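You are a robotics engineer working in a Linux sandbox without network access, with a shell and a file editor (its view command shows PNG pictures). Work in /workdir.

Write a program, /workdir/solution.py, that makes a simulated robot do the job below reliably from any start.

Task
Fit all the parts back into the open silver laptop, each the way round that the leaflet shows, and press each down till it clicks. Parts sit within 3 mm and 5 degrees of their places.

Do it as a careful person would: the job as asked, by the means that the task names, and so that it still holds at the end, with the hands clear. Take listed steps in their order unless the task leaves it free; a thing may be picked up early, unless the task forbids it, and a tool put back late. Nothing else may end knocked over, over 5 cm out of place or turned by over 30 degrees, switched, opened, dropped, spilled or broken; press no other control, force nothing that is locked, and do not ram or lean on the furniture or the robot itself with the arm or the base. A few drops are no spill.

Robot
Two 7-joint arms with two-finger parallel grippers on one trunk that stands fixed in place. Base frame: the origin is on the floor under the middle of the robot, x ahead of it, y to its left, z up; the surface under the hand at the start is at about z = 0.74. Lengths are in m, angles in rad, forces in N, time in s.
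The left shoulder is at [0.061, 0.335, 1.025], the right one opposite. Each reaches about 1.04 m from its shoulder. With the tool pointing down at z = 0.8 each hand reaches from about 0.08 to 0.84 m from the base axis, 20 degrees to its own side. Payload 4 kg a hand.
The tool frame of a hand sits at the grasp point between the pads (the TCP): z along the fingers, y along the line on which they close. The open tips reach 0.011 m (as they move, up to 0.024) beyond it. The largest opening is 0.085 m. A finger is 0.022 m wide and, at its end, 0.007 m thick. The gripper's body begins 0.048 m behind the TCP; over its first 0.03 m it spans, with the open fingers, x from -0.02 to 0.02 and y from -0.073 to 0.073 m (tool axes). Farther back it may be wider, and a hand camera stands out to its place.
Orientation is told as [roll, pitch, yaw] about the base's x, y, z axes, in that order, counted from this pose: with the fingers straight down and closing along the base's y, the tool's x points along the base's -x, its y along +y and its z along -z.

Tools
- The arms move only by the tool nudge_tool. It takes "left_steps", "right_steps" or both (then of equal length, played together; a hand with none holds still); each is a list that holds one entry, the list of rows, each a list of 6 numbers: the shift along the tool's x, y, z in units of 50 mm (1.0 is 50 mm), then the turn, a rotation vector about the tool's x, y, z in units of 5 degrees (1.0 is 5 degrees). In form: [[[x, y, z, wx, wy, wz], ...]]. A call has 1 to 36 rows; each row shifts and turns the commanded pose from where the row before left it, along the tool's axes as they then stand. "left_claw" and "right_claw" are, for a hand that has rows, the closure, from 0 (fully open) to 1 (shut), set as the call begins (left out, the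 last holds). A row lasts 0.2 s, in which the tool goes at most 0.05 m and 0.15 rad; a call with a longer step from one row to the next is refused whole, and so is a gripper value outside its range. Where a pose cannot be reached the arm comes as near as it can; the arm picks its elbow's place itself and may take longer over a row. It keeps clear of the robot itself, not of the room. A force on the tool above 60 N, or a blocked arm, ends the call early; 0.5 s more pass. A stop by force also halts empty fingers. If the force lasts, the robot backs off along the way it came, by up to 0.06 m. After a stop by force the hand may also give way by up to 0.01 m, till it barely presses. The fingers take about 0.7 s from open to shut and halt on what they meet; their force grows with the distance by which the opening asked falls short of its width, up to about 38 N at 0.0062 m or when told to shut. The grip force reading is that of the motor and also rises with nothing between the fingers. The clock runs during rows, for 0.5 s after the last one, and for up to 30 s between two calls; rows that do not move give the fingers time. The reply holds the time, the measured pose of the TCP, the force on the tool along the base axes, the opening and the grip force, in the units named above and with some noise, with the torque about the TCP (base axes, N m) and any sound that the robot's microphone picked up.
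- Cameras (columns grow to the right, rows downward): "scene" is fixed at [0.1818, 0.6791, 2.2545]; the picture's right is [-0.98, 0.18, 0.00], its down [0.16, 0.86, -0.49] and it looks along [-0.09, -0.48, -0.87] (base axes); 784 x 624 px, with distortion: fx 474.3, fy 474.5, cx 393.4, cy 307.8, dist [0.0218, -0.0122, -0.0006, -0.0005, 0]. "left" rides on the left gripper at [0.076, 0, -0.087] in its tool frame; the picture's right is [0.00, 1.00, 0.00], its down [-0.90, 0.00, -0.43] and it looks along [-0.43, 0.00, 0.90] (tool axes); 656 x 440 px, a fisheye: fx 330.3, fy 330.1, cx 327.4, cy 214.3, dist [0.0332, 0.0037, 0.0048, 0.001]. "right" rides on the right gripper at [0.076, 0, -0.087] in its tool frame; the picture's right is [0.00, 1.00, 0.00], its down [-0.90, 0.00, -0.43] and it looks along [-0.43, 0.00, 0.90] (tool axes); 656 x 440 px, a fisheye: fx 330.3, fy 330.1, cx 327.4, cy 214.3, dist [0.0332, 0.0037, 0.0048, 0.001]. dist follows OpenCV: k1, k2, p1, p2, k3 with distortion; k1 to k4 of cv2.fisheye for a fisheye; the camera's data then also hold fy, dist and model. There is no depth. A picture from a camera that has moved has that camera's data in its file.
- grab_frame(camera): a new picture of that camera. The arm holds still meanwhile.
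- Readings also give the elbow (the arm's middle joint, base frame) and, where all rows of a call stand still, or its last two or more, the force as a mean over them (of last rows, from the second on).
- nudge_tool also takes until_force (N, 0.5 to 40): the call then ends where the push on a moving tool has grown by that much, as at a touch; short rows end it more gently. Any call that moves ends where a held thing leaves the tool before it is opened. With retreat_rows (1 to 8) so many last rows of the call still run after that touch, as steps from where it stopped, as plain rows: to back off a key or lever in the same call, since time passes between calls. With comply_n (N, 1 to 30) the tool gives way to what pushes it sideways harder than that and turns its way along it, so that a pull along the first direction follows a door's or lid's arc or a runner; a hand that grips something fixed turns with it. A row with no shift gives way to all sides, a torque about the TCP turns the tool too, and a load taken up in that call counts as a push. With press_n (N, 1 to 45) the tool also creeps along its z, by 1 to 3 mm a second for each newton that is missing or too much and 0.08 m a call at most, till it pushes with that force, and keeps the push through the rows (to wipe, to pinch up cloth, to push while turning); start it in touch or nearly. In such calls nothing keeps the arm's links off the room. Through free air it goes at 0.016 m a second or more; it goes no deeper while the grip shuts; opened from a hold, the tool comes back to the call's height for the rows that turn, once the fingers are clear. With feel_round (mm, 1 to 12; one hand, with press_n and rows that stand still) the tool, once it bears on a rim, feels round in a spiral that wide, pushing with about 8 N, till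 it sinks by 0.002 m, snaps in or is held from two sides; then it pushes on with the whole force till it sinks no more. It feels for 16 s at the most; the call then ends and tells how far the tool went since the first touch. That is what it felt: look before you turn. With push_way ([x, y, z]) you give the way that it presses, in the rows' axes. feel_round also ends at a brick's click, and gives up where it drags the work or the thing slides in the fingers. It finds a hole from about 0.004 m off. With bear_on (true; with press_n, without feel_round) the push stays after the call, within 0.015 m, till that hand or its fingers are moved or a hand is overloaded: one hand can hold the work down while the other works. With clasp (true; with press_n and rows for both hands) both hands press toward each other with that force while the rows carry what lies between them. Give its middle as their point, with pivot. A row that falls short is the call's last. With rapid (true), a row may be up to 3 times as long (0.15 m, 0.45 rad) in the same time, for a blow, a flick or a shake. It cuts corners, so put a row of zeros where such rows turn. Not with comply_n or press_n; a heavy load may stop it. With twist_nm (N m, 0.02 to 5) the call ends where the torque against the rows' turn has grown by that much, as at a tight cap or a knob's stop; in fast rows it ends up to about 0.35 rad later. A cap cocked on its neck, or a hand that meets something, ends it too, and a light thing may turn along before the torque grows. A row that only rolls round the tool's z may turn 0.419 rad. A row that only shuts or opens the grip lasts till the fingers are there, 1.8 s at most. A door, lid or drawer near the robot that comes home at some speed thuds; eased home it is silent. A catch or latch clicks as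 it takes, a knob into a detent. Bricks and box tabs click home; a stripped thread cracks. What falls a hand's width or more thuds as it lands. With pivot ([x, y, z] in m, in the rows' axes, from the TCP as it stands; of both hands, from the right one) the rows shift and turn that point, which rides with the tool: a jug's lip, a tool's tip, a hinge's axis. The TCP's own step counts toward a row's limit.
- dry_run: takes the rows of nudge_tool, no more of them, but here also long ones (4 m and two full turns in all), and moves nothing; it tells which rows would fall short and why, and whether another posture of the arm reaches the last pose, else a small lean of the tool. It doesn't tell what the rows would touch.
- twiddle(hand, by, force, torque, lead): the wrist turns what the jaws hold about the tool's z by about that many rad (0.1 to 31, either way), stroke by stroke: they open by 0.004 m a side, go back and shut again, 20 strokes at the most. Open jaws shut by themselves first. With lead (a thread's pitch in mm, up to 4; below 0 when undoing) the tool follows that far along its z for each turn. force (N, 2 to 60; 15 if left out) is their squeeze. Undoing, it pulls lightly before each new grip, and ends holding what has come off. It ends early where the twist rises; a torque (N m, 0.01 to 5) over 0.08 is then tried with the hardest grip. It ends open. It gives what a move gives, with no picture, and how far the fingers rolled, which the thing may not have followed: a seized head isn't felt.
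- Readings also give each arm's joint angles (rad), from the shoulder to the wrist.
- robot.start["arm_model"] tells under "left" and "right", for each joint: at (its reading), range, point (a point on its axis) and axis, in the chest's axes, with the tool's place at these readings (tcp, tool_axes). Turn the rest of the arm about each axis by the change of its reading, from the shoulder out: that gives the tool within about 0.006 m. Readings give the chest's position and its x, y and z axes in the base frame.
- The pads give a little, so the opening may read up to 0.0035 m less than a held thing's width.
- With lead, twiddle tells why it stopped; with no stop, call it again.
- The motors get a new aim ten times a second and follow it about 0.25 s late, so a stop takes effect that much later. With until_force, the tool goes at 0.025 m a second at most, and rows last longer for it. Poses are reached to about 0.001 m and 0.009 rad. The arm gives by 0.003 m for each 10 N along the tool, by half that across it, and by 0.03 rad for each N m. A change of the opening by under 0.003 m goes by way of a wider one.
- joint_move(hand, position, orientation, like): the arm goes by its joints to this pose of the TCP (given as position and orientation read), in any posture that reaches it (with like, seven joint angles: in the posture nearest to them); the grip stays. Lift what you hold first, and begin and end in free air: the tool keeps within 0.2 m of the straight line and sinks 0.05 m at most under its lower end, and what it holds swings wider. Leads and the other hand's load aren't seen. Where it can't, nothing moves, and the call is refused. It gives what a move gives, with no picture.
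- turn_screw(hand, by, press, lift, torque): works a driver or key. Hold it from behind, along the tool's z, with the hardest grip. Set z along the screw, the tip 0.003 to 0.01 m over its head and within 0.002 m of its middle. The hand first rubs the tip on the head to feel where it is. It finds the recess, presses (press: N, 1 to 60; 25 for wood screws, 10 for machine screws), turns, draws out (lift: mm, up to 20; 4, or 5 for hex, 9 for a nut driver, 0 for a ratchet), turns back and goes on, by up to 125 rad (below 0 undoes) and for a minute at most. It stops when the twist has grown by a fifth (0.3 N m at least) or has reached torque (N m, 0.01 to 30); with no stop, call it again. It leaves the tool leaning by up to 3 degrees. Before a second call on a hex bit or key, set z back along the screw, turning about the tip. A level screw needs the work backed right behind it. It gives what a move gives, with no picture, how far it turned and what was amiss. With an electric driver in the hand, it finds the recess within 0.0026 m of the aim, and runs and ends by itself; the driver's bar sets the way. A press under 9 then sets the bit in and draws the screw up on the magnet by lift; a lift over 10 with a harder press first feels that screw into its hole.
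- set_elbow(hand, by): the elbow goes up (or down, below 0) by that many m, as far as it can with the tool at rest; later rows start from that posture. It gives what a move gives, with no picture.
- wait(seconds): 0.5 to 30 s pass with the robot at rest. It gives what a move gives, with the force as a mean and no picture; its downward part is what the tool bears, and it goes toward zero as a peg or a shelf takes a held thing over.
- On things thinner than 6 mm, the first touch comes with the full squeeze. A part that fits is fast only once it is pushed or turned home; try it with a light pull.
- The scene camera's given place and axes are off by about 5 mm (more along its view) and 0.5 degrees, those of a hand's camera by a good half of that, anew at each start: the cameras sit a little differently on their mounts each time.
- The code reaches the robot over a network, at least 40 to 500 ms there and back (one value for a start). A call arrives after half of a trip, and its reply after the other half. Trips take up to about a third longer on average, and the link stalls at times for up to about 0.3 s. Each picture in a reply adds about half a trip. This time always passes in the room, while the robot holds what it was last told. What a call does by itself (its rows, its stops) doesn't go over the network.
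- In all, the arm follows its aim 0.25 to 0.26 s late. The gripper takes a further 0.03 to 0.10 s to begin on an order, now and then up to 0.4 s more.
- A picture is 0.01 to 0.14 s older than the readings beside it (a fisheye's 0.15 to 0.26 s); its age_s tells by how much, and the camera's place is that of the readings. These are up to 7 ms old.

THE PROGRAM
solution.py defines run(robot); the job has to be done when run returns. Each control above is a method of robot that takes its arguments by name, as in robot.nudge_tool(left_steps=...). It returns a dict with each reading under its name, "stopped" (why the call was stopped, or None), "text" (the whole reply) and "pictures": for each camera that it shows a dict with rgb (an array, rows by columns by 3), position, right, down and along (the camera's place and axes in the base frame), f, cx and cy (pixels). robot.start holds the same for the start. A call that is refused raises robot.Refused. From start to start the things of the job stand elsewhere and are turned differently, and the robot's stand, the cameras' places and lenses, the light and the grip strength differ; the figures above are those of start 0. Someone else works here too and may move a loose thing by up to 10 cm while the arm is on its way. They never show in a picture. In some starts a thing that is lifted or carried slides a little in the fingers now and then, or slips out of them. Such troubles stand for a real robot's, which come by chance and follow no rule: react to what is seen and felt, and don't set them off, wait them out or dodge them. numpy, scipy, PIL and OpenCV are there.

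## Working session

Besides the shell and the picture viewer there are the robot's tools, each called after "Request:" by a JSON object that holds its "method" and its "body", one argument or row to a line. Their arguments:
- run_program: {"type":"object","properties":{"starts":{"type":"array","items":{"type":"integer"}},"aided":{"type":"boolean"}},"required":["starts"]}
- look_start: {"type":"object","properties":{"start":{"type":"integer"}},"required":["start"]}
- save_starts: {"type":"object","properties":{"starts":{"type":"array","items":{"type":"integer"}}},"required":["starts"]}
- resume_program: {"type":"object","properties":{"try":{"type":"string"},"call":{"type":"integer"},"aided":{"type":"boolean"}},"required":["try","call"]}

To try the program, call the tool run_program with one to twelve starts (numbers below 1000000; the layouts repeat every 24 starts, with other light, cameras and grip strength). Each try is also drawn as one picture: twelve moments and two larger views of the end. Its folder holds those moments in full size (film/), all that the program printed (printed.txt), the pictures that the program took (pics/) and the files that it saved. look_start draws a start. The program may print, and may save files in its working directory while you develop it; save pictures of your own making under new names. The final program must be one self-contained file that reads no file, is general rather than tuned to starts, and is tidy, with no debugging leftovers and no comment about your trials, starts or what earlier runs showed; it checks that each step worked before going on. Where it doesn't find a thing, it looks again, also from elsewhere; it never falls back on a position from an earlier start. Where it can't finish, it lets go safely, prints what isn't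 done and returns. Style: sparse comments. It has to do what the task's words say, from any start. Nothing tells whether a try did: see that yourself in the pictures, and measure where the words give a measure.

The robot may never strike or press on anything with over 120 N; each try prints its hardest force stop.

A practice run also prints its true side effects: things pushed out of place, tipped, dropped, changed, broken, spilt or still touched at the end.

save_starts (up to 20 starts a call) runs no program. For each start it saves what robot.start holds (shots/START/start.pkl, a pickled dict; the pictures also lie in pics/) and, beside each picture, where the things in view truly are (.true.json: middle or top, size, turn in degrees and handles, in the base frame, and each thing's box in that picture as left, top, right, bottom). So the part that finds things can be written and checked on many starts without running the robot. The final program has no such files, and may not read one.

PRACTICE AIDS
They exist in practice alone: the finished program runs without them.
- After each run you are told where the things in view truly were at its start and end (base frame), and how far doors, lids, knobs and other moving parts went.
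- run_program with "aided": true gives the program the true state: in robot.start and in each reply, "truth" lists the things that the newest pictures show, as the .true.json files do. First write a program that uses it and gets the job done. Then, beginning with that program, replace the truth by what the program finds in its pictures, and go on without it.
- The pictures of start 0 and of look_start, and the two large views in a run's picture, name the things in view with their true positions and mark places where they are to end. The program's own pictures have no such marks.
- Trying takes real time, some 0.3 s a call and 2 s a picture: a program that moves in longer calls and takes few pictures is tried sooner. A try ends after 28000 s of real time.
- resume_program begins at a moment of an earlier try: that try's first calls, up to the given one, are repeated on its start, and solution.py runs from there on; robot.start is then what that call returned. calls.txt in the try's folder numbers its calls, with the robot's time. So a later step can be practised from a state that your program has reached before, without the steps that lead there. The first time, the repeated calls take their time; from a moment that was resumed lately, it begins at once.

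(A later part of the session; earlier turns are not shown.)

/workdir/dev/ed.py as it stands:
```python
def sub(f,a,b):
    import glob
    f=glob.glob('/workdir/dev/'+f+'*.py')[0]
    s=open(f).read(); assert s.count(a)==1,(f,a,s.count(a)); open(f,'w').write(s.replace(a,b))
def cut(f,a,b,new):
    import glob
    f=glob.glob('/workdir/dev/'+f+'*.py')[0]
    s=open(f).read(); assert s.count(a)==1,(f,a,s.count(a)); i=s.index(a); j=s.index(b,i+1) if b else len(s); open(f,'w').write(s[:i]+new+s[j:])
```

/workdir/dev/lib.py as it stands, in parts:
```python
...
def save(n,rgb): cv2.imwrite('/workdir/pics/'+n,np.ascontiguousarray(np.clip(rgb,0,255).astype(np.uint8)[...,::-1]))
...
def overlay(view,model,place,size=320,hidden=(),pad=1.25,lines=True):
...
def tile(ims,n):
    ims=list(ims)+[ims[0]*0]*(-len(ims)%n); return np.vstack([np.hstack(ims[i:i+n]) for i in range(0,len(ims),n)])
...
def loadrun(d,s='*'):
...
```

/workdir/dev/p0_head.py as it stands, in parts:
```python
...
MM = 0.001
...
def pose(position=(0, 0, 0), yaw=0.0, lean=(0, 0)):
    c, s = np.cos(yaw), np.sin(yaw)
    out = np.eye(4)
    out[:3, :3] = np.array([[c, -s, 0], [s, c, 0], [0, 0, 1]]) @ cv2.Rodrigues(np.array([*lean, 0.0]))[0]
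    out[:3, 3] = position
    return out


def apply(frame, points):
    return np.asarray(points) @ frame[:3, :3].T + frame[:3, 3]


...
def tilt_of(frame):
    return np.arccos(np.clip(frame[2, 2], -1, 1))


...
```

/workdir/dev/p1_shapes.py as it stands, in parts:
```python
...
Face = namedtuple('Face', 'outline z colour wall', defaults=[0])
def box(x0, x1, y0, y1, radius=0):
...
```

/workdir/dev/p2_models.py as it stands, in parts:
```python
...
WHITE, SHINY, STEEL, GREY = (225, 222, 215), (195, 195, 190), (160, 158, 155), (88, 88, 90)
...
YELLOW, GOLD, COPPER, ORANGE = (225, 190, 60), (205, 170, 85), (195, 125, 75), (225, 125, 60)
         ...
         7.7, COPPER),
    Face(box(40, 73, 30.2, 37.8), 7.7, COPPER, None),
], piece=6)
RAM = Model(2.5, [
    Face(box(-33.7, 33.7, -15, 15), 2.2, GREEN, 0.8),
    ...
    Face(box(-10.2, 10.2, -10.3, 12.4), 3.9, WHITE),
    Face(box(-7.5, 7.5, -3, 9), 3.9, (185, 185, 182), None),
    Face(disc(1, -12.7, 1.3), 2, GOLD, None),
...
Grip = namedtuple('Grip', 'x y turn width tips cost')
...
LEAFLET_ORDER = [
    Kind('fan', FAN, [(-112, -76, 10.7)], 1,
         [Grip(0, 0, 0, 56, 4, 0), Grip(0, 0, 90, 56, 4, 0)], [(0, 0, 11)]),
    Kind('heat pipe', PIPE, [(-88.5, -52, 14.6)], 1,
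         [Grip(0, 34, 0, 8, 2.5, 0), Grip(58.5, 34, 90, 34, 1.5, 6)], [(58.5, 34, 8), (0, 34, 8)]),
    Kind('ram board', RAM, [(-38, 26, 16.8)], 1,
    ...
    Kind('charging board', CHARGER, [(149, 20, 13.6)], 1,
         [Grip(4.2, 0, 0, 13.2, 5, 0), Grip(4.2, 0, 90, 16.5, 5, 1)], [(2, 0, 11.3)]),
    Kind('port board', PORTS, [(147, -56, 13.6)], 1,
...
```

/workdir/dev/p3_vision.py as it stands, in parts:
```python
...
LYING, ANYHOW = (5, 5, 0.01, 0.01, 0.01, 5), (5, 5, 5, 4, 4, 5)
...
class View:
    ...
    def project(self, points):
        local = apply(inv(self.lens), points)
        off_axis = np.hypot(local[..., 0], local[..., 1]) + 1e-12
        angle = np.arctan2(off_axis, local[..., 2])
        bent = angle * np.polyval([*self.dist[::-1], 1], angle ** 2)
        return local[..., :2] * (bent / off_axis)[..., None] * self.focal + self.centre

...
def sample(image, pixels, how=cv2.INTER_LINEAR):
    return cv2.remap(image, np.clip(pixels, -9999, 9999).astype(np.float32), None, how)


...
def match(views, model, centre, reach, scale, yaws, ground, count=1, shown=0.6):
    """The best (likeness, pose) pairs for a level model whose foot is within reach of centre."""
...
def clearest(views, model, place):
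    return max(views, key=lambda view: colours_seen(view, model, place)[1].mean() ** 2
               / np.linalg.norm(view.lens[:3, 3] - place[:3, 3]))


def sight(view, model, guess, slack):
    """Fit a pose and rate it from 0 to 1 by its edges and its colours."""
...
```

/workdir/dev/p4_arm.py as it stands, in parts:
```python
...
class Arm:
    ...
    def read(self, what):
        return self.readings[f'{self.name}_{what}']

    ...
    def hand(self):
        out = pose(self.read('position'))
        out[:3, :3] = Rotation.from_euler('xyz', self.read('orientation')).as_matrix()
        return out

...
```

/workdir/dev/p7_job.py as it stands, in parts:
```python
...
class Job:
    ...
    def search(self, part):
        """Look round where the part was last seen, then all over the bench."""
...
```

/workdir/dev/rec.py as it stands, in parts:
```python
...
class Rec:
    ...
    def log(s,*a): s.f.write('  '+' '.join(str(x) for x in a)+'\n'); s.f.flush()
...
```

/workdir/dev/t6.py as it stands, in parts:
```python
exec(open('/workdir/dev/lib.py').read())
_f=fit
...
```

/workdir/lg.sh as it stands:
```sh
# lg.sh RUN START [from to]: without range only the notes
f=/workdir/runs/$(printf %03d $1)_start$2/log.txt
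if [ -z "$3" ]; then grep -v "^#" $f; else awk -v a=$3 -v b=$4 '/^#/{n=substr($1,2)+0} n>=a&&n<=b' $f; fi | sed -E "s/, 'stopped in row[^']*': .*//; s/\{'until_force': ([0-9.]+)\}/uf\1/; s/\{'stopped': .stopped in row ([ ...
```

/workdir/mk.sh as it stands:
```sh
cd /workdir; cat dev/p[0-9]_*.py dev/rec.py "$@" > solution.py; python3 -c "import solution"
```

Request:
{"method": "run_program", "body": {
  "starts": [0,6,22,21],
  "aided": true
}}

```text
start 0: the program ran to its end; ended at 458 s after 186 calls; force stops 0; side effects: none; picture: runs/013_start0/film.png
truly, at the start (base frame, m): silver laptop middle [0.71, -0.048, 0.75], turned -90.0 degrees; blower fan middle [0.895, 0.237, 0.745], turned 98.0 degrees; copper heat pipe middle [0.712, 0.215, 0.744], turned 16.0 degrees; laptop ram board middle [0.678, -0.3, 0.756], turned -92.0 degrees; wifi module middle [0.765, -0.285, 0.756], turned -92.0 degrees; yellow clock cell middle [0.764, -0.332, 0.757], turned -92.0 degrees; slim disk middle [0.523, -0.309, 0.744], turned -62.0 degrees; blue port board middle [0.678, -0.38, 0.758], turned -92.0 degrees; charging board middle [0.762, -0.382, 0.76], turned -92.0 degrees; flat battery middle [0.731, 0.337, 0.745], turned -1.0 degrees; laptop speaker middle [0.521, 0.056, 0.745], turned 164.0 degrees; laptop speaker middle [0.447, -0.002, 0.745], turned -51.0 degrees; pink parts rest middle [0.715, -0.333, 0.747], turned -92.0 degrees
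truly, at the end (base frame, m): silver laptop middle [0.71, -0.048, 0.75], turned -90.0 degrees; blower fan middle [0.634, 0.064, 0.756], turned -90.0 degrees; copper heat pipe middle [0.658, 0.04, 0.759], turned -90.0 degrees; laptop ram board middle [0.736, -0.01, 0.759], turned -90.0 degrees; wifi module middle [0.648, -0.094, 0.757], turned -90.0 degrees; yellow clock cell middle [0.646, -0.14, 0.756], turned 118.0 degrees; slim disk middle [0.718, -0.128, 0.756], turned -90.0 degrees; blue port board middle [0.654, -0.195, 0.758], turned -90.0 degrees; charging board middle [0.73, -0.197, 0.76], turned -90.0 degrees; flat battery middle [0.789, -0.048, 0.756], turned -90.0 degrees; laptop speaker middle [0.796, 0.084, 0.756], turned -90.0 degrees; laptop speaker middle [0.796, -0.18, 0.756], turned -90.0 degrees; power module middle [0.643, 0.412, 0.766], turned -90.0 degrees; finned heat sink middle [0.643, 0.49, 0.763], turned -90.0 degrees; cooler fan middle [0.623, 0.588, 0.753], turned -90.0 degrees; pink parts rest middle [0.715, -0.333, 0.747], turned -92.0 degrees
All parts have clicked home.

start 6: the program ran to its end; ended at 424 s after 179 calls; force stops 0; side effects: none; picture: runs/013_start6/film.png
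truly, at the start (base frame, m): silver laptop middle [0.635, 0.007, 0.75], turned -88.0 degrees; blower fan middle [0.448, 0.272, 0.745], turned -56.0 degrees; copper heat pipe middle [0.613, 0.319, 0.744], turned -66.0 degrees; laptop ram board middle [0.509, -0.273, 0.756], turned -84.0 degrees; wifi module middle [0.592, -0.245, 0.756], turned -84.0 degrees; yellow clock cell middle [0.598, -0.293, 0.757], turned -84.0 degrees; slim disk middle [0.717, -0.297, 0.744], turned 154.0 degrees; blue port board middle [0.52, -0.352, 0.758], turned -84.0 degrees; charging board middle [0.603, -0.343, 0.76], turned -84.0 degrees; flat battery middle [0.753, 0.315, 0.745], turned -90.0 degrees; laptop speaker middle [0.444, 0.065, 0.745], turned -59.0 degrees; laptop speaker middle [0.894, 0.238, 0.745], turned 170.0 degrees; pink parts rest middle [0.55, -0.3, 0.747], turned -84.0 degrees; black video plug middle [0.625, -0.565, 0.745], turned -90.0 degrees
truly, at the end (base frame, m): silver laptop middle [0.634, 0.007, 0.75], turned -88.0 degrees; blower fan middle [0.554, 0.116, 0.756], turned -87.0 degrees; copper heat pipe middle [0.579, 0.094, 0.759], turned -88.0 degrees; laptop ram board middle [0.659, 0.046, 0.759], turned -87.0 degrees; wifi module middle [0.574, -0.041, 0.757], turned -87.0 degrees; yellow clock cell middle [0.574, -0.087, 0.756], turned -174.0 degrees; slim disk middle [0.646, -0.072, 0.756], turned -88.0 degrees; blue port board middle [0.584, -0.142, 0.758], turned -88.0 degrees; charging board middle [0.66, -0.141, 0.76], turned -88.0 degrees; flat battery middle [0.713, 0.01, 0.756], turned -88.0 degrees; laptop speaker middle [0.726, -0.121, 0.756], turned 93.0 degrees; laptop speaker middle [0.715, 0.143, 0.756], turned -88.0 degrees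; power module middle [0.543, 0.512, 0.766], turned -90.0 degrees; finned heat sink middle [0.543, 0.59, 0.763], turned -90.0 degrees; pink parts rest middle [0.55, -0.3, 0.747], turned -84.0 degrees; black video plug middle [0.625, -0.565, 0.745], turned -90.0 degrees
All parts have clicked home.

start 22: the program ran to its end; ended at 426 s after 163 calls; force stops 0; side effects: none; picture: runs/013_start22/film.png
truly, at the start (base frame, m): silver laptop middle [0.636, -0.1, 0.75], turned 0.0 degrees; blower fan middle [0.43, 0.172, 0.745], turned -62.0 degrees; copper heat pipe middle [0.628, 0.206, 0.744], turned -85.0 degrees; laptop ram board middle [0.556, -0.389, 0.756], turned -64.0 degrees; wifi module middle [0.625, -0.336, 0.756], turned -64.0 degrees; yellow clock cell middle [0.646, -0.379, 0.757], turned -64.0 degrees; slim disk middle [0.781, -0.306, 0.744], turned -80.0 degrees; blue port board middle [0.592, -0.461, 0.758], turned -64.0 degrees; charging board middle [0.668, -0.424, 0.76], turned -64.0 degrees; flat battery middle [0.792, 0.257, 0.745], turned -87.0 degrees; laptop speaker middle [0.579, 0.096, 0.745], turned 10.0 degrees; laptop speaker middle [0.621, 0.325, 0.745], turned 80.0 degrees; power module middle [0.593, 0.412, 0.766], turned -90.0 degrees; pink parts rest middle [0.604, -0.402, 0.747], turned -64.0 degrees; red ram stick middle [0.735, 0.408, 0.763], turned -90.0 degrees; finned heat sink middle [0.593, 0.49, 0.763], turned -90.0 degrees
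truly, at the end (base frame, m): silver laptop middle [0.636, -0.1, 0.75], turned 0.0 degrees; blower fan middle [0.525, -0.176, 0.756], turned 0.0 degrees; copper heat pipe middle [0.548, -0.152, 0.759], turned 0.0 degrees; laptop ram board middle [0.598, -0.074, 0.759], turned 0.0 degrees; wifi module middle [0.683, -0.161, 0.757], turned 0.0 degrees; yellow clock cell middle [0.729, -0.163, 0.756], turned -127.0 degrees; slim disk middle [0.716, -0.091, 0.756], turned 0.0 degrees; blue port board middle [0.784, -0.155, 0.758], turned 0.0 degrees; charging board middle [0.785, -0.079, 0.76], turned 0.0 degrees; flat battery middle [0.636, -0.021, 0.756], turned 0.0 degrees; laptop speaker middle [0.504, -0.014, 0.756], turned 0.0 degrees; laptop speaker middle [0.768, -0.013, 0.756], turned 180.0 degrees; power module middle [0.593, 0.412, 0.766], turned -90.0 degrees; finned heat sink middle [0.593, 0.49, 0.763], turned -90.0 degrees; pink parts rest middle [0.604, -0.402, 0.747], turned -64.0 degrees; cooler fan middle [0.573, 0.588, 0.753], turned -90.0 degrees
All parts have clicked home.

start 21: the program ran to its end; ended at 462 s after 188 calls; force stops 0; side effects: none; picture: runs/013_start21/film.png
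truly, at the start (base frame, m): silver laptop middle [0.585, -0.028, 0.75], turned -89.0 degrees; blower fan middle [0.812, 0.262, 0.745], turned -8.0 degrees; copper heat pipe middle [0.627, 0.303, 0.744], turned -103.0 degrees; laptop ram board middle [0.527, -0.303, 0.756], turned -110.0 degrees; wifi module middle [0.614, -0.316, 0.756], turned -110.0 degrees; yellow clock cell middle [0.598, -0.361, 0.757], turned -110.0 degrees; slim disk middle [0.726, -0.406, 0.744], turned 55.0 degrees; blue port board middle [0.502, -0.379, 0.758], turned -110.0 degrees; charging board middle [0.58, -0.408, 0.76], turned -110.0 degrees; flat battery middle [0.447, 0.304, 0.745], turned 1.0 degrees; laptop speaker middle [0.376, -0.037, 0.745], turned 122.0 degrees; laptop speaker middle [0.558, 0.179, 0.745], turned -160.0 degrees; pink parts rest middle [0.552, -0.347, 0.747], turned -110.0 degrees; black video plug middle [0.625, -0.615, 0.745], turned -90.0 degrees
truly, at the end (base frame, m): silver laptop middle [0.585, -0.028, 0.75], turned -89.0 degrees; blower fan middle [0.507, 0.082, 0.756], turned -89.0 degrees; copper heat pipe middle [0.532, 0.059, 0.759], turned -89.0 degrees; laptop ram board middle [0.611, 0.01, 0.759], turned -89.0 degrees; wifi module middle [0.524, -0.075, 0.757], turned -89.0 degrees; yellow clock cell middle [0.523, -0.121, 0.756], turned 101.0 degrees; slim disk middle [0.595, -0.108, 0.756], turned -89.0 degrees; blue port board middle [0.532, -0.176, 0.758], turned -89.0 degrees; charging board middle [0.608, -0.177, 0.76], turned -89.0 degrees; flat battery middle [0.664, -0.027, 0.756], turned -89.0 degrees; laptop speaker middle [0.674, -0.159, 0.756], turned -89.0 degrees; laptop speaker middle [0.669, 0.105, 0.756], turned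 91.0 degrees; power module middle [0.543, 0.462, 0.766], turned -90.0 degrees; finned heat sink middle [0.543, 0.54, 0.763], turned -90.0 degrees; pink parts rest middle [0.552, -0.347, 0.747], turned -110.0 degrees; cooler fan middle [0.523, 0.638, 0.753], turned -90.0 degrees
speaker: the fingers did not close on it as they should
All parts have clicked home.
```

```bash
cd /workdir; for s in 0 6 22 21; do echo $s; sh lg.sh 13 $s | grep "!!\|inspect" | head -12; done
```

```text
0
  inspect 0.97/0.3 0.98/0.6 0.88/0.9 0.94/0.7 0.94/0.2 0.92/0.8 0.92/0.3 0.95/0.1 0.95/0.5 0.90/0.9 0.93/0.9
6
  inspect 0.97/1.4 0.98/1.5 0.88/0.9 0.90/0.5 0.95/0.7 0.82/0.9 0.91/0.4 0.97/0.4 0.93/1.1 0.92/1.8 0.93/0.4
22
  inspect 0.96/0.7 0.95/0.9 0.84/0.6 0.84/0.8 0.93/0.3 0.84/0.6 0.86/0.9 0.97/0.6 0.92/0.4 0.94/1.1 0.92/1.2
21
  !! grasp the fingers did not close on it as they should
  inspect 0.97/0.3 0.99/0.3 0.89/0.1 0.89/0.9 0.90/0.5 0.85/0.5 0.88/0.2 0.96/0.5 0.93/0.9 0.94/0.7 0.90/0.4
```

```bash
cd /workdir && cat > dev/st.py <<'E'
import sys,glob,re,numpy as np
for run in sys.argv[1:]:
  for d in sorted(glob.glob('/workdir/runs/%03d_*'%int(run)),key=lambda d:int(d.split('start')[1])):
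    L=open(d+'/log.txt').read().split('\n'); part=''; M={k:[] for k in('survey','close','hand','lap','cal','insp')}; F=[]; high=[]; n=0
    for l in L:
        if m:=re.match(r'#(\d+)',l): n=m[1]
        if m:=re.search(r'== (\w+)',l): part=m[1][:4]
        if m:=re.search(r'recognise (\w+).* r=(0.42|0.02) (\S+)',l): M['survey' if m[2]=='0.42' else 'close'].append((float(m[3]),m[1][:4]+n))
        if m:=re.search(r'check_hold (\S+)',l): M['hand'].append((float(m[1]),part+n))
        if m:=re.search(r'fit_laptop (\S+)',l): M['lap'].append((float(m[1]),part+n))
        if m:=re.search(r'calibrate .*\] \[(.*)\]',l): M['cal']+= [(float(x),'') for x in m[1].split()]
        if 'inspect' in l and '!!' not in l: M['insp']+=[(float(x),'') for x in re.findall(r'(\S+)/',l)]
        if m:=re.search(r' F=(\[.*?\])',l): F.append((round(float(np.linalg.norm(eval(m[1])))),part+n))
        if m:=re.search(r'lower clicks \d+ \((.*)\)',l):
            v=[float(x) for x in m[1].split()]
            if np.hypot(*v[:2])>1.1: high.append(f'{part}{n}:{np.hypot(*v[:2]):.1f}/{v[2]}')
        if "'until_force': 16" in l: high.append('hard '+part+n)
    print(d.split('start')[1],' '.join(f'{k} '+','.join(f'{a}{b}' for i,(a,b) in enumerate(sorted(v)[:3]) if i==0 or a<.75) for k,v in M.items()),'F',max(F),*high)
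E
python3 dev/st.py 13; sh lg.sh 13 21 | grep -B3 -A8 '!!'
```

```text
0 survey 0.81char23 close 0.72wifi86 hand 0.58char103,0.74wifi91 lap 0.83batt173 cal 0.88 insp 0.88 F (3, 'spea148')
6 survey 0.62spea23 close 0.72wifi79 hand 0.64char101,0.68heat42 lap 0.84fan30 cal 0.91 insp 0.82 F (3, 'char102')
21 survey 0.86char23 close 0.0spea137,0.54wifi80,0.72wifi78 hand 0.81port108 lap 0.9110 cal 0.92 insp 0.85 F (2, 'spea162')
22 survey 0.87ram23 close 0.78port99 hand 0.76ram56 lap 0.81batt150 cal 0.89 insp 0.84 F (6, 'heat46') char96:1.3/-0.8
  install disk done at call 127 t=305.5
  == speaker insert right cost 0.7 w=22 frame (0 0 26.6 180) to (673.7 -158 750.6 -88.8)
  see speaker r=0.02 0.92 (558.6 179.3 742.1 0.1 -1.1 19.6) T(558 179 740 -160 t0)
  !! grasp the fingers did not close on it as they should
  == speaker insert left cost 0.9 w=22 frame (0 0 26.6 0) to (668.1 105.9 750.6 -88.8)
  see speaker r=0.02 0.00 False T(376 -37 740 122 t0) T(631 196 740 -160 t0)
  see speaker r=0.13 0.94 (631.1 195.8 740 20.2) T(631 196 740 -160 t0)
  == speaker insert left cost 1.0 w=22 frame (0 0 26.6 180) to (668.1 105.9 750.6 -88.8)
  see speaker r=0.02 0.94 (631.2 195.5 740 20.3) T(631 196 740 -160 t0)
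  grasp w=0.0219 (0.3 0 26.8 180)
  check_hold 1.00 1.00 (0.5 0.1 26.9 -179.9) -> (669.1 105.4 792.7 -0.1 -0.1 -88.5) T(669 105 793 91 t0)
  fit_laptop 0.92 (585.3 -28.3 740 -89)
```

```bash
cd /workdir && cat > dev/ov.py <<'E'
exec(open('/workdir/dev/lib.py').read())
import sys,re
# ov.py run:start:call ... overlays of the fit logged after that call
ims=[]; C={}
for a in sys.argv[1:]:
    run,s,n=map(int,a.split(':'))
    if (run,s) not in C: C.clear(); C[run,s]=loadrun(run,s)
    v=C[run,s][n]; txt=open(f'/workdir/runs/{run:03d}_start{s}/log.txt').read(); i=txt.index(f'#{n} grab')
    name=re.findall(r'== (.*?) (?:insert|shift|rake)',txt[:i])[-1]; kind=[k for k in LEAFLET_ORDER if k.name==name][0]
    l=[l for l in txt[i:].split('\n') if l.startswith('  ')][0]; print(a,l[:150])
    x=[float(q) for q in re.findall(r' \((.*?)\)',l)[-1].split()]; T=pose(np.array(x[:3])*MM,np.radians(x[-1]),np.radians(x[3:5]) if len(x)>4 else (0,0))
    ims.append(overlay(v,kind.model,T,260))
save('a.png',tile(ims,min(5,len(ims))))
E
python3 dev/ov.py 13:0:103 13:6:101 13:6:42 13:22:56 13:0:91 13:0:86 13:6:79 13:21:78 13:21:80 13:22:99; sh lg.sh 13 21 | grep -A12 -m1 '== wifi'
```

```text
13:0:103   check_hold 0.58 0.75 (5.8 0 28.9 180) -> (730.9 -196.4 793 -0.1 0.3 -89.9) T(731 -197 793 -90 t1)
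13:6:101   check_hold 0.64 0.75 (5.5 0 29.7 -180) -> (657.9 -140.6 793.2 0.2 -0.1 -87.8) T(658 -141 793 -88 t0)
13:6:42   check_hold 0.68 0.71 (0.1 33.7 27.3 0) -> (581.2 91.2 796.4 -87.8) T(581 91 796 -88 t0)
13:22:56   check_hold 0.76 0.76 (-0.4 0 21.5 0) -> (596.8 -74.2 791.4 -0.1 0.2 0.4) T(597 -74 791 1 t1)
13:0:91   check_hold 0.74 0.99 (-1.4 -0.2 20.2 -179.8) -> (648.1 -95.7 793.5 0 -0.1 -90.3) T(648 -95 792 -90 t1)
13:0:86   recognise wifi module r=0.02 0.72 (765 -284.9 754 -91.8) T(765 -285 754 -92 t0)
13:6:79   recognise wifi module r=0.02 0.72 (592.4 -245.7 754 -83.7) T(592 -245 754 -84 t0)
13:21:78   recognise wifi module r=0.02 0.72 (613.5 -316.3 754 -109.4) T(614 -316 754 -110 t0)
13:21:80   recognise wifi module r=0.02 0.54 (612.7 -311.9 749.6 -2.4 -2.7 -108.6) T(614 -316 754 -110 t0)
13:22:99   recognise port board r=0.02 0.78 (592 -460.3 754 -64.7) T(592 -461 754 -64 t0)
  == wifi module insert right cost 2.7 w=21.2 frame (0 1 24.7 -90) to (524.1 -74.9 754.6 -88.8)
  see wifi module r=0.02 0.72 (613.5 -316.3 754 -109.4) T(614 -316 754 -110 t0)
  == wifi module insert right cost 0.1 w=27 frame (0 0 21.3 -90) to (524.1 -74.9 754.6 -88.8)
  see wifi module r=0.02 0.54 (612.7 -311.9 749.6 -2.4 -2.7 -108.6) T(614 -316 754 -110 t0)
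  grasp w=0.0268 (0 -0.1 22 -90)
  check_hold 0.89 0.89 (0 0.1 21.8 -89.8) -> (523.3 -76.4 793.6 0 0.2 -88.9) T(524 -76 793 -89 t3)
  fit_laptop 0.93 (585.1 -28 740 -88.8)
  lower clicks 2 (-0.4 0.2 4 0 0.2 -0.1)
  press True
  install wifi module done at call 90 t=230.9
  == charging board insert right cost 0.8 w=13.2 frame (4.2 0 29.4 0) to (608.2 -176.5 753.6 -88.8)
  see charging board r=0.02 0.92 (580.4 -408.2 754 -110.1) T(580 -408 754 -110 t0)
  grasp w=0.0134 (4.1 0 29.1 0)
```

View /workdir/pics/a.png

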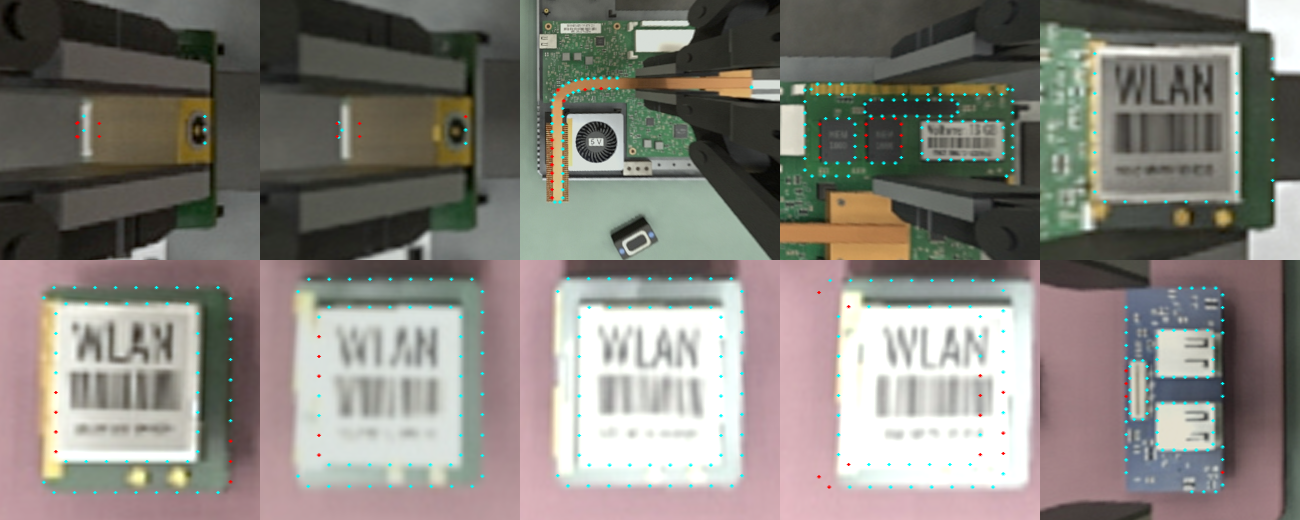

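```bash
cd /workdir && cat > dev/flip.py <<'E'
exec(open('/workdir/dev/lib.py').read())
import sys,re
R={}
for run in map(int,sys.argv[1:]):
  for d in glob.glob('/workdir/runs/%03d_*'%run):
    s=int(d.split('start')[1]); V=loadrun(run,s); kind=None
    for l in open(d+'/log.txt'):
        if m:=re.match(r'#(\d+) grab',l): n=int(m[1])
        if m:=re.search(r'(?:==|recognise) (.*?) (?:insert|shift|rake|r=)',l): kind=[k for k in LEAFLET_ORDER if k.name==m[1]][0]
        if kind and kind.symmetry==1 and ('r=0.02' in l or 'check_hold' in l or 'r=0.42' in l) and '!!' not in l and 'False' not in l:
            x=[float(q) for q in re.findall(r' \((.*?)\)',l)[-1].split()]; T=pose(np.array(x[:3])*MM,np.radians(x[-1]),np.radians(x[3:5]) if len(x)>4 else (0,0))
            v=V[n] if 'r=0.42' not in l else clearest([v for k,v in V.items() if v.hand[2,3]>.9 and (k<30 or k>9000)],kind.model,T)
            a=sight(v,kind.model,T,LYING).merit; b=max(sight(v,kind.model,T@pose(yaw=k*np.pi/2),LYING).merit for k in(1,2,3))
            R.setdefault((kind.name,'hand' if 'check' in l else 'close' if 'r=0.02' in l else 'survey'),[]).append((round(a-b,2),f'{run}:{s}:{n}'))
for k,v in sorted(R.items()): print(*k,*[f'{a}({b})' if a<.12 else a for a,b in sorted(v)[:5]])
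E
python3 dev/flip.py 13
```

```text
battery close 0.54 0.56 0.56 0.62 0.68
battery hand 0.37 0.45 0.51 0.54
battery survey 0.58 0.59 0.61 0.63
charging board close 0.23 0.26 0.27 0.41
charging board hand -0.34(13:22:95) -0.29(13:0:103) -0.28(13:6:101) 0.27
charging board survey 0.23 0.27 0.33 0.34
disk close 0.58 0.59 0.61 0.63
disk hand 0.5 0.53 0.58 0.65
disk survey 0.54 0.54 0.6 0.65
fan close 0.35 0.36 0.39 0.42 0.43
fan hand 0.16 0.18 0.36 0.37
fan survey 0.2 0.21 0.24 0.25
heat pipe close 0.73 0.77 0.82 0.89
heat pipe hand 0.24 0.41 0.53 0.56
heat pipe survey 0.74 0.76 0.8 0.84
port board close 0.32 0.35 0.36 0.4
port board hand 0.27 0.3 0.32 0.44
port board survey 0.32 0.33 0.33 0.36
ram board close 0.53 0.54 0.56 0.61
ram board hand 0.48 0.58 0.58 0.61
ram board survey 0.39 0.47 0.47 0.55
wifi module close 0.11(13:21:80) 0.15 0.21 0.26 0.29
wifi module hand 0.1(13:6:85) 0.15 0.17 0.18
wifi module survey 0.1(13:22:23) 0.17 0.24 0.26
```

```bash
cd /workdir && cat > dev/avg.py <<'E'
exec(open('/workdir/dev/lib.py').read())
import sys,re
def fits(runs,name,what):
  for run in runs:
    for d in glob.glob('/workdir/runs/%03d_*'%run):
      s=int(d.split('start')[1]); V=loadrun(run,s); kind=None
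      for l in open(d+'/log.txt'):
        if m:=re.match(r'#(\d+) grab',l): n=int(m[1])
        if m:=re.search(r'== (.*?) (?:insert|shift|rake)',l): kind=m[1]
        if kind==name and what in l and '!!' not in l and 'False' not in l:
            x=[float(q) for q in re.findall(r' \((.*?)\)',l)[-1].split()]; yield V[n],pose(np.array(x[:3])*MM,np.radians(x[-1]),np.radians(x[3:5]) if len(x)>4 else (0,0))
if __name__=='__main__':
  xs=np.arange(-20,20.01,.1)*MM; G=np.stack([*np.meshgrid(xs,-xs),np.full((401,401),3.9*MM)],-1)
  im=np.mean([sample(v.image,v.project(apply(T,G)),cv2.INTER_CUBIC) for v,T in fits([13],'wifi module','r=0.02') if tilt_of(T)<.01],0)
  save('a.png',im); g=im.mean(-1)
  print(' '.join(f'{20-i/10:.1f}:{g[i,130:270].mean():.0f}' for i in range(70,310,5))); print(' '.join(f'{i/10-20:.1f}:{g[170:210,i].mean():.0f}' for i in [*range(50,140,5),*range(260,340,5)]))
E
python3 dev/avg.py
```

```text
13.0:74 12.5:128 12.0:192 11.5:221 11.0:221 10.5:216 10.0:210 9.5:194 9.0:175 8.5:164 8.0:160 7.5:158 7.0:157 6.5:155 6.0:150 5.5:150 5.0:157 4.5:162 4.0:181 3.5:210 3.0:209 2.5:183 2.0:155 1.5:146 1.0:146 0.5:148 0.0:148 -0.5:148 -1.0:148 -1.5:147 -2.0:145 -2.5:152 -3.0:184 -3.5:210 -4.0:220 -4.5:220 -5.0:203 -5.5:182 -6.0:184 -6.5:205 -7.0:218 -7.5:221 -8.0:220 -8.5:223 -9.0:236 -9.5:240 -10.0:224 -10.5:184
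-15.0:135 -14.5:134 -14.0:143 -13.5:163 -13.0:185 -12.5:197 -12.0:199 -11.5:207 -11.0:196 -10.5:190 -10.0:219 -9.5:230 -9.0:229 -8.5:225 -8.0:203 -7.5:177 -7.0:158 -6.5:146 6.0:147 6.5:146 7.0:160 7.5:178 8.0:200 8.5:216 9.0:224 9.5:225 10.0:201 10.5:148 11.0:118 11.5:119 12.0:121 12.5:121 13.0:113 13.5:96
```

```bash
cd /workdir && cat > dev/e1.py <<'E'
from ed import *
sub('p2','Face(box(-7.5, 7.5, -3, 9), 3.9, (185, 185, 182), None),','Face(box(-7.6, 7.6, -3, 9.4), 3.9, STEEL),')
sub('p2','''    Face(box(40, 73, 30.2, 37.8), 7.7, COPPER, None),
''','''    Face(box(40, 73, 30.2, 37.8), 7.7, COPPER, None),
    Face(box(-71.3, -63.7, -40, 4), 7.7, COPPER, None),
''')
sub('p2','[Grip(4.2, 0, 0, 13.2, 5, 0), Grip(4.2, 0, 90, 16.5, 5, 1)]','[Grip(4.2, 0, 90, 16.5, 5, 0), Grip(4.2, 0, 0, 13.2, 5, 1.2)]')
E
cd dev && python3 e1.py; cd ..; sh mk.sh; python3 dev/flip.py 13 | grep "wifi\|heat"
```

```text
heat pipe close 0.74 0.74 0.82 0.89
heat pipe hand 0.31 0.37 0.45 0.59
heat pipe survey 0.71 0.74 0.79 0.84
wifi module close 0.05(13:21:80) 0.13 0.14 0.24 0.28
wifi module hand 0.09(13:21:85) 0.17 0.18 0.38
wifi module survey 0.28 0.29 0.29 0.34
```

Request:
{"method": "run_program", "body": {
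  "starts": [5,12,15,17,20,23],
  "aided": true
}}

```text
start 5: the program ran to its end; ended at 438 s after 184 calls; force stops 0; side effects: none; picture: runs/014_start5/film.png
truly, at the start (base frame, m): silver laptop middle [0.63, 0.04, 0.75], turned -86.0 degrees; blower fan middle [0.347, 0.236, 0.745], turned -71.0 degrees; copper heat pipe middle [0.648, 0.327, 0.744], turned -103.0 degrees; laptop ram board middle [0.531, -0.228, 0.756], turned -80.0 degrees; wifi module middle [0.612, -0.195, 0.756], turned -80.0 degrees; yellow clock cell middle [0.621, -0.242, 0.757], turned -80.0 degrees; slim disk middle [0.739, -0.314, 0.744], turned 34.0 degrees; blue port board middle [0.546, -0.306, 0.758], turned -80.0 degrees; charging board middle [0.629, -0.292, 0.76], turned -80.0 degrees; flat battery middle [0.866, 0.291, 0.745], turned 170.0 degrees; laptop speaker middle [0.367, 0.045, 0.745], turned -24.0 degrees; laptop speaker middle [0.433, 0.312, 0.745], turned 69.0 degrees; pink parts rest middle [0.574, -0.253, 0.747], turned -80.0 degrees; power module middle [0.543, 0.512, 0.766], turned -90.0 degrees; red ram stick middle [0.685, 0.508, 0.763], turned -90.0 degrees; finned heat sink middle [0.543, 0.59, 0.763], turned -90.0 degrees
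truly, at the end (base frame, m): silver laptop middle [0.63, 0.04, 0.75], turned -86.0 degrees; blower fan middle [0.547, 0.146, 0.756], turned -86.0 degrees; copper heat pipe middle [0.572, 0.125, 0.759], turned -86.0 degrees; laptop ram board middle [0.653, 0.079, 0.759], turned -86.0 degrees; wifi module middle [0.571, -0.01, 0.757], turned -86.0 degrees; yellow clock cell middle [0.572, -0.056, 0.756], turned 134.0 degrees; slim disk middle [0.643, -0.04, 0.756], turned -86.0 degrees; blue port board middle [0.584, -0.111, 0.758], turned -86.0 degrees; charging board middle [0.66, -0.108, 0.76], turned -86.0 degrees; flat battery middle [0.709, 0.045, 0.756], turned -86.0 degrees; laptop speaker middle [0.724, -0.086, 0.756], turned 94.0 degrees; laptop speaker middle [0.707, 0.177, 0.756], turned -86.0 degrees; power module middle [0.543, 0.512, 0.766], turned -90.0 degrees; finned heat sink middle [0.543, 0.59, 0.763], turned -90.0 degrees; pink parts rest middle [0.574, -0.253, 0.747], turned -80.0 degrees; black video plug middle [0.625, -0.565, 0.745], turned -90.0 degrees
All parts have clicked home.

start 12: the program ran to its end; ended at 496 s after 178 calls; force stops 0; side effects: none; picture: runs/014_start12/film.png
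truly, at the start (base frame, m): silver laptop middle [0.509, -0.01, 0.75], turned 10.0 degrees; blower fan middle [0.557, 0.192, 0.745], turned -116.0 degrees; copper heat pipe middle [0.688, 0.404, 0.744], turned -2.0 degrees; laptop ram board middle [0.685, -0.277, 0.756], turned -98.0 degrees; wifi module middle [0.772, -0.27, 0.756], turned -98.0 degrees; yellow clock cell middle [0.766, -0.318, 0.757], turned -98.0 degrees; slim disk middle [0.742, -0.165, 0.744], turned -87.0 degrees; blue port board middle [0.676, -0.356, 0.758], turned -98.0 degrees; charging board middle [0.759, -0.368, 0.76], turned -98.0 degrees; flat battery middle [0.868, 0.333, 0.745], turned -110.0 degrees; laptop speaker middle [0.781, 0.277, 0.745], turned 95.0 degrees; laptop speaker middle [0.409, 0.24, 0.745], turned -30.0 degrees; pink parts rest middle [0.718, -0.314, 0.747], turned -98.0 degrees
truly, at the end (base frame, m): silver laptop middle [0.509, -0.01, 0.75], turned 10.0 degrees; blower fan middle [0.412, -0.104, 0.756], turned 10.0 degrees; copper heat pipe middle [0.431, -0.077, 0.759], turned 10.0 degrees; laptop ram board middle [0.467, 0.009, 0.759], turned 10.0 degrees; wifi module middle [0.565, -0.064, 0.757], turned 10.0 degrees; yellow clock cell middle [0.611, -0.058, 0.756], turned -147.0 degrees; slim disk middle [0.587, 0.011, 0.756], turned 10.0 degrees; blue port board middle [0.664, -0.041, 0.758], turned 10.0 degrees; charging board middle [0.653, 0.035, 0.76], turned 10.0 degrees; flat battery middle [0.496, 0.068, 0.756], turned 10.0 degrees; laptop speaker middle [0.365, 0.052, 0.756], turned -170.0 degrees; laptop speaker middle [0.625, 0.097, 0.756], turned -171.0 degrees; power module middle [0.593, 0.512, 0.766], turned -90.0 degrees; finned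 heat sink middle [0.593, 0.59, 0.763], turned -90.0 degrees; cooler fan middle [0.573, 0.688, 0.753], turned -90.0 degrees; black video plug middle [0.675, -0.565, 0.745], turned -90.0 degrees
All parts have clicked home.

start 15: the program ran to its end; ended at 537 s after 230 calls; force stops 0; side effects: none; picture: runs/014_start15/film.png
truly, at the start (base frame, m): silver laptop middle [0.636, 0.022, 0.75], turned -86.0 degrees; blower fan middle [0.557, 0.394, 0.745], turned -93.0 degrees; copper heat pipe middle [0.364, 0.097, 0.744], turned -84.0 degrees; laptop ram board middle [0.574, -0.288, 0.756], turned -79.0 degrees; wifi module middle [0.655, -0.254, 0.756], turned -79.0 degrees; yellow clock cell middle [0.664, -0.301, 0.757], turned -79.0 degrees; slim disk middle [0.454, -0.084, 0.744], turned -69.0 degrees; blue port board middle [0.591, -0.366, 0.758], turned -79.0 degrees; charging board middle [0.673, -0.35, 0.76], turned -79.0 degrees; flat battery middle [0.83, 0.266, 0.745], turned 101.0 degrees; laptop speaker middle [0.586, 0.286, 0.745], turned 77.0 degrees; laptop speaker middle [0.482, 0.316, 0.745], turned 109.0 degrees; pink parts rest middle [0.617, -0.312, 0.747], turned -79.0 degrees; power module middle [0.543, 0.512, 0.766], turned -90.0 degrees; leaflet middle [0.891, -0.08, 0.873], turned -90.0 degrees; black video plug middle [0.625, -0.565, 0.745], turned -90.0 degrees
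truly, at the end (base frame, m): silver laptop middle [0.636, 0.022, 0.75], turned -86.0 degrees; blower fan middle [0.553, 0.128, 0.756], turned -86.0 degrees; copper heat pipe middle [0.579, 0.107, 0.759], turned -86.0 degrees; laptop ram board middle [0.66, 0.061, 0.759], turned -86.0 degrees; wifi module middle [0.577, -0.028, 0.757], turned -86.0 degrees; yellow clock cell middle [0.578, -0.074, 0.756], turned 132.0 degrees; slim disk middle [0.649, -0.058, 0.756], turned -86.0 degrees; blue port board middle [0.59, -0.129, 0.758], turned -86.0 degrees; charging board middle [0.666, -0.126, 0.76], turned -87.0 degrees; flat battery middle [0.715, 0.027, 0.756], turned -86.0 degrees; laptop speaker middle [0.714, 0.159, 0.756], turned -87.0 degrees; laptop speaker middle [0.73, -0.105, 0.756], turned -87.0 degrees; power module middle [0.543, 0.512, 0.766], turned -90.0 degrees; finned heat sink middle [0.543, 0.59, 0.763], turned -90.0 degrees; pink parts rest middle [0.617, -0.312, 0.747], turned -79.0 degrees; black video plug middle [0.625, -0.565, 0.745], turned -90.0 degrees
wifi module: it did not click
All parts have clicked home.

start 17: the program ran to its end; ended at 555 s after 234 calls; force stops 0; side effects: none; picture: runs/014_start17/film.png
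truly, at the start (base frame, m): silver laptop middle [0.521, 0.017, 0.75], turned -162.0 degrees; blower fan middle [0.664, 0.338, 0.745], turned 174.0 degrees; copper heat pipe middle [0.461, 0.297, 0.744], turned -79.0 degrees; laptop ram board middle [0.558, -0.246, 0.756], turned -113.0 degrees; wifi module middle [0.644, -0.263, 0.756], turned -113.0 degrees; yellow clock cell middle [0.625, -0.307, 0.757], turned -113.0 degrees; slim disk middle [0.894, -0.248, 0.744], turned -113.0 degrees; blue port board middle [0.528, -0.32, 0.758], turned -113.0 degrees; charging board middle [0.606, -0.353, 0.76], turned -113.0 degrees; flat battery middle [0.766, 0.423, 0.745], turned -177.0 degrees; laptop speaker middle [0.581, 0.312, 0.745], turned -58.0 degrees; laptop speaker middle [0.596, 0.23, 0.745], turned -122.0 degrees; pink parts rest middle [0.58, -0.29, 0.747], turned -113.0 degrees; power module middle [0.593, 0.512, 0.766], turned -90.0 degrees
truly, at the end (base frame, m): silver laptop middle [0.521, 0.017, 0.75], turned -163.0 degrees; blower fan middle [0.605, 0.123, 0.756], turned -163.0 degrees; copper heat pipe middle [0.59, 0.093, 0.759], turned -163.0 degrees; laptop ram board middle [0.565, 0.004, 0.759], turned -162.0 degrees; wifi module middle [0.459, 0.063, 0.757], turned -162.0 degrees; yellow clock cell middle [0.414, 0.051, 0.756], turned 56.0 degrees; slim disk middle [0.447, -0.014, 0.756], turned -163.0 degrees; blue port board middle [0.364, 0.027, 0.758], turned -163.0 degrees; charging board middle [0.385, -0.046, 0.76], turned -163.0 degrees; flat battery middle [0.545, -0.058, 0.756], turned -163.0 degrees; laptop speaker middle [0.421, -0.104, 0.756], turned 17.0 degrees; laptop speaker middle [0.673, -0.025, 0.756], turned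 17.0 degrees; finned heat sink middle [0.593, 0.59, 0.763], turned -90.0 degrees; pink parts rest middle [0.58, -0.29, 0.747], turned -113.0 degrees; black video plug middle [0.675, -0.565, 0.745], turned -90.0 degrees; card rack middle [0.673, 0.612, 0.747], turned -90.0 degrees
fan: stopped in row 8 (left hand): the held thing left the tool; the commanded pose is now the measured one
clock cell: stopped in row 20 (right hand): the held thing left the tool; the commanded pose is now the measured one
port board: stopped in row 1 (right hand): the held thing left the tool; the commanded pose is now the measured one
All parts have clicked home.

start 20: the program ran to its end; ended at 391 s after 173 calls; force stops 0; side effects: none; picture: runs/014_start20/film.png
truly, at the start (base frame, m): silver laptop middle [0.503, 0.036, 0.75], turned -83.0 degrees; blower fan middle [0.435, 0.408, 0.745], turned -175.0 degrees; copper heat pipe middle [0.64, 0.334, 0.744], turned -96.0 degrees; laptop ram board middle [0.52, -0.288, 0.756], turned -72.0 degrees; wifi module middle [0.596, -0.244, 0.756], turned -72.0 degrees; yellow clock cell middle [0.611, -0.289, 0.757], turned -72.0 degrees; slim disk middle [0.869, -0.328, 0.744], turned 28.0 degrees; blue port board middle [0.548, -0.363, 0.758], turned -72.0 degrees; charging board middle [0.627, -0.337, 0.76], turned -72.0 degrees; flat battery middle [0.748, 0.339, 0.745], turned -94.0 degrees; laptop speaker middle [0.894, 0.28, 0.745], turned 130.0 degrees; laptop speaker middle [0.439, 0.291, 0.745], turned -39.0 degrees; pink parts rest middle [0.567, -0.307, 0.747], turned -72.0 degrees; black video plug middle [0.625, -0.565, 0.745], turned -90.0 degrees; leaflet middle [0.814, -0.012, 0.873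], turned -90.0 degrees
truly, at the end (base frame, m): silver laptop middle [0.503, 0.036, 0.75], turned -83.0 degrees; blower fan middle [0.414, 0.137, 0.756], turned -83.0 degrees; copper heat pipe middle [0.441, 0.117, 0.759], turned -83.0 degrees; laptop ram board middle [0.524, 0.077, 0.759], turned -83.0 degrees; wifi module middle [0.447, -0.018, 0.757], turned -82.0 degrees; yellow clock cell middle [0.451, -0.063, 0.756], turned 147.0 degrees; slim disk middle [0.521, -0.043, 0.756], turned -83.0 degrees; blue port board middle [0.466, -0.117, 0.758], turned -83.0 degrees; charging board middle [0.542, -0.11, 0.761], turned -83.0 degrees; flat battery middle [0.582, 0.045, 0.756], turned -83.0 degrees; laptop speaker middle [0.605, -0.085, 0.756], turned 97.0 degrees; laptop speaker middle [0.572, 0.177, 0.756], turned 97.0 degrees; power module middle [0.543, 0.512, 0.766], turned -90.0 degrees; finned heat sink middle [0.543, 0.59, 0.763], turned -90.0 degrees; pink parts rest middle [0.567, -0.307, 0.747], turned -72.0 degrees; black video plug middle [0.625, -0.565, 0.745], turned -90.0 degrees
All parts have clicked home.

start 23: the program ran to its end; ended at 540 s after 212 calls; force stops 0; side effects: none; picture: runs/014_start23/film.png
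truly, at the start (base frame, m): silver laptop middle [0.512, 0.079, 0.75], turned 25.0 degrees; blower fan middle [0.576, 0.359, 0.745], turned 76.0 degrees; copper heat pipe middle [0.689, 0.392, 0.744], turned -90.0 degrees; laptop ram board middle [0.57, -0.189, 0.756], turned -91.0 degrees; wifi module middle [0.656, -0.172, 0.756], turned -91.0 degrees; yellow clock cell middle [0.656, -0.22, 0.757], turned -91.0 degrees; slim disk middle [0.785, -0.29, 0.744], turned -161.0 degrees; blue port board middle [0.571, -0.269, 0.758], turned -91.0 degrees; charging board middle [0.655, -0.27, 0.76], turned -91.0 degrees; flat battery middle [0.861, 0.353, 0.745], turned 15.0 degrees; laptop speaker middle [0.548, 0.461, 0.745], turned 8.0 degrees; laptop speaker middle [0.488, 0.349, 0.745], turned -178.0 degrees; pink parts rest middle [0.608, -0.221, 0.747], turned -91.0 degrees; power module middle [0.593, 0.562, 0.766], turned -90.0 degrees; red ram stick middle [0.735, 0.558, 0.763], turned -90.0 degrees; finned heat sink middle [0.593, 0.64, 0.763], turned -90.0 degrees
truly, at the end (base frame, m): silver laptop middle [0.512, 0.079, 0.75], turned 25.0 degrees; blower fan middle [0.442, -0.037, 0.756], turned 25.0 degrees; copper heat pipe middle [0.454, -0.006, 0.759], turned 25.0 degrees; laptop ram board middle [0.467, 0.086, 0.759], turned 25.0 degrees; wifi module middle [0.58, 0.042, 0.757], turned 26.0 degrees; yellow clock cell middle [0.622, 0.059, 0.756], turned -123.0 degrees; slim disk middle [0.581, 0.12, 0.756], turned 25.0 degrees; blue port board middle [0.669, 0.09, 0.758], turned 25.0 degrees; charging board middle [0.639, 0.16, 0.76], turned 25.0 degrees; flat battery middle [0.479, 0.15, 0.756], turned 25.0 degrees; laptop speaker middle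 [0.596, 0.212, 0.756], turned 25.0 degrees; laptop speaker middle [0.356, 0.101, 0.756], turned -155.0 degrees; power module middle [0.593, 0.562, 0.766], turned -90.0 degrees; finned heat sink middle [0.593, 0.64, 0.763], turned -90.0 degrees; black video plug middle [0.675, -0.515, 0.745], turned -90.0 degrees; pink parts rest middle [0.608, -0.221, 0.747], turned -91.0 degrees
All parts have clicked home.
```

```bash
cd /workdir; python3 dev/st.py 14
```

```text
5 survey 0.85disk23 close 0.73wifi80 hand 0.68wifi88 lap 0.88fan32 cal 0.92 insp 0.82 F (4, 'port115')
12 survey 0.85char23 close 0.68wifi78,0.71wifi76,0.74char91 hand 0.66wifi84 lap 0.9fan30 cal 0.89 insp 0.75 F (3, 'batt164')
15 survey 0.81wifi23 close 0.52batt193 hand 0.42heat45,0.43wifi89,0.63batt216 lap 0.86fan31 cal 0.92 insp 0.82 F (4, 'heat49') hard wifi96
17 survey 0.76ram23 close 0.0fan37 hand 0.57cloc110,0.66char143 lap 0.89spea199 cal 0.88 insp 0.81 F (3, 'spea212')
20 survey 0.74wifi23 close 0.8char90 hand 0.4wifi83,0.45heat41 lap 0.88fan30 cal 0.9 insp 0.85 F (3, 'spea130') heat43:1.3/0.5
23 survey 0.69ram23 close 0.59wifi85,0.65wifi89,0.68wifi83 hand 0.75wifi95 lap 0.89ram60 cal 0.9 insp 0.79 F (3, 'port138')
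```

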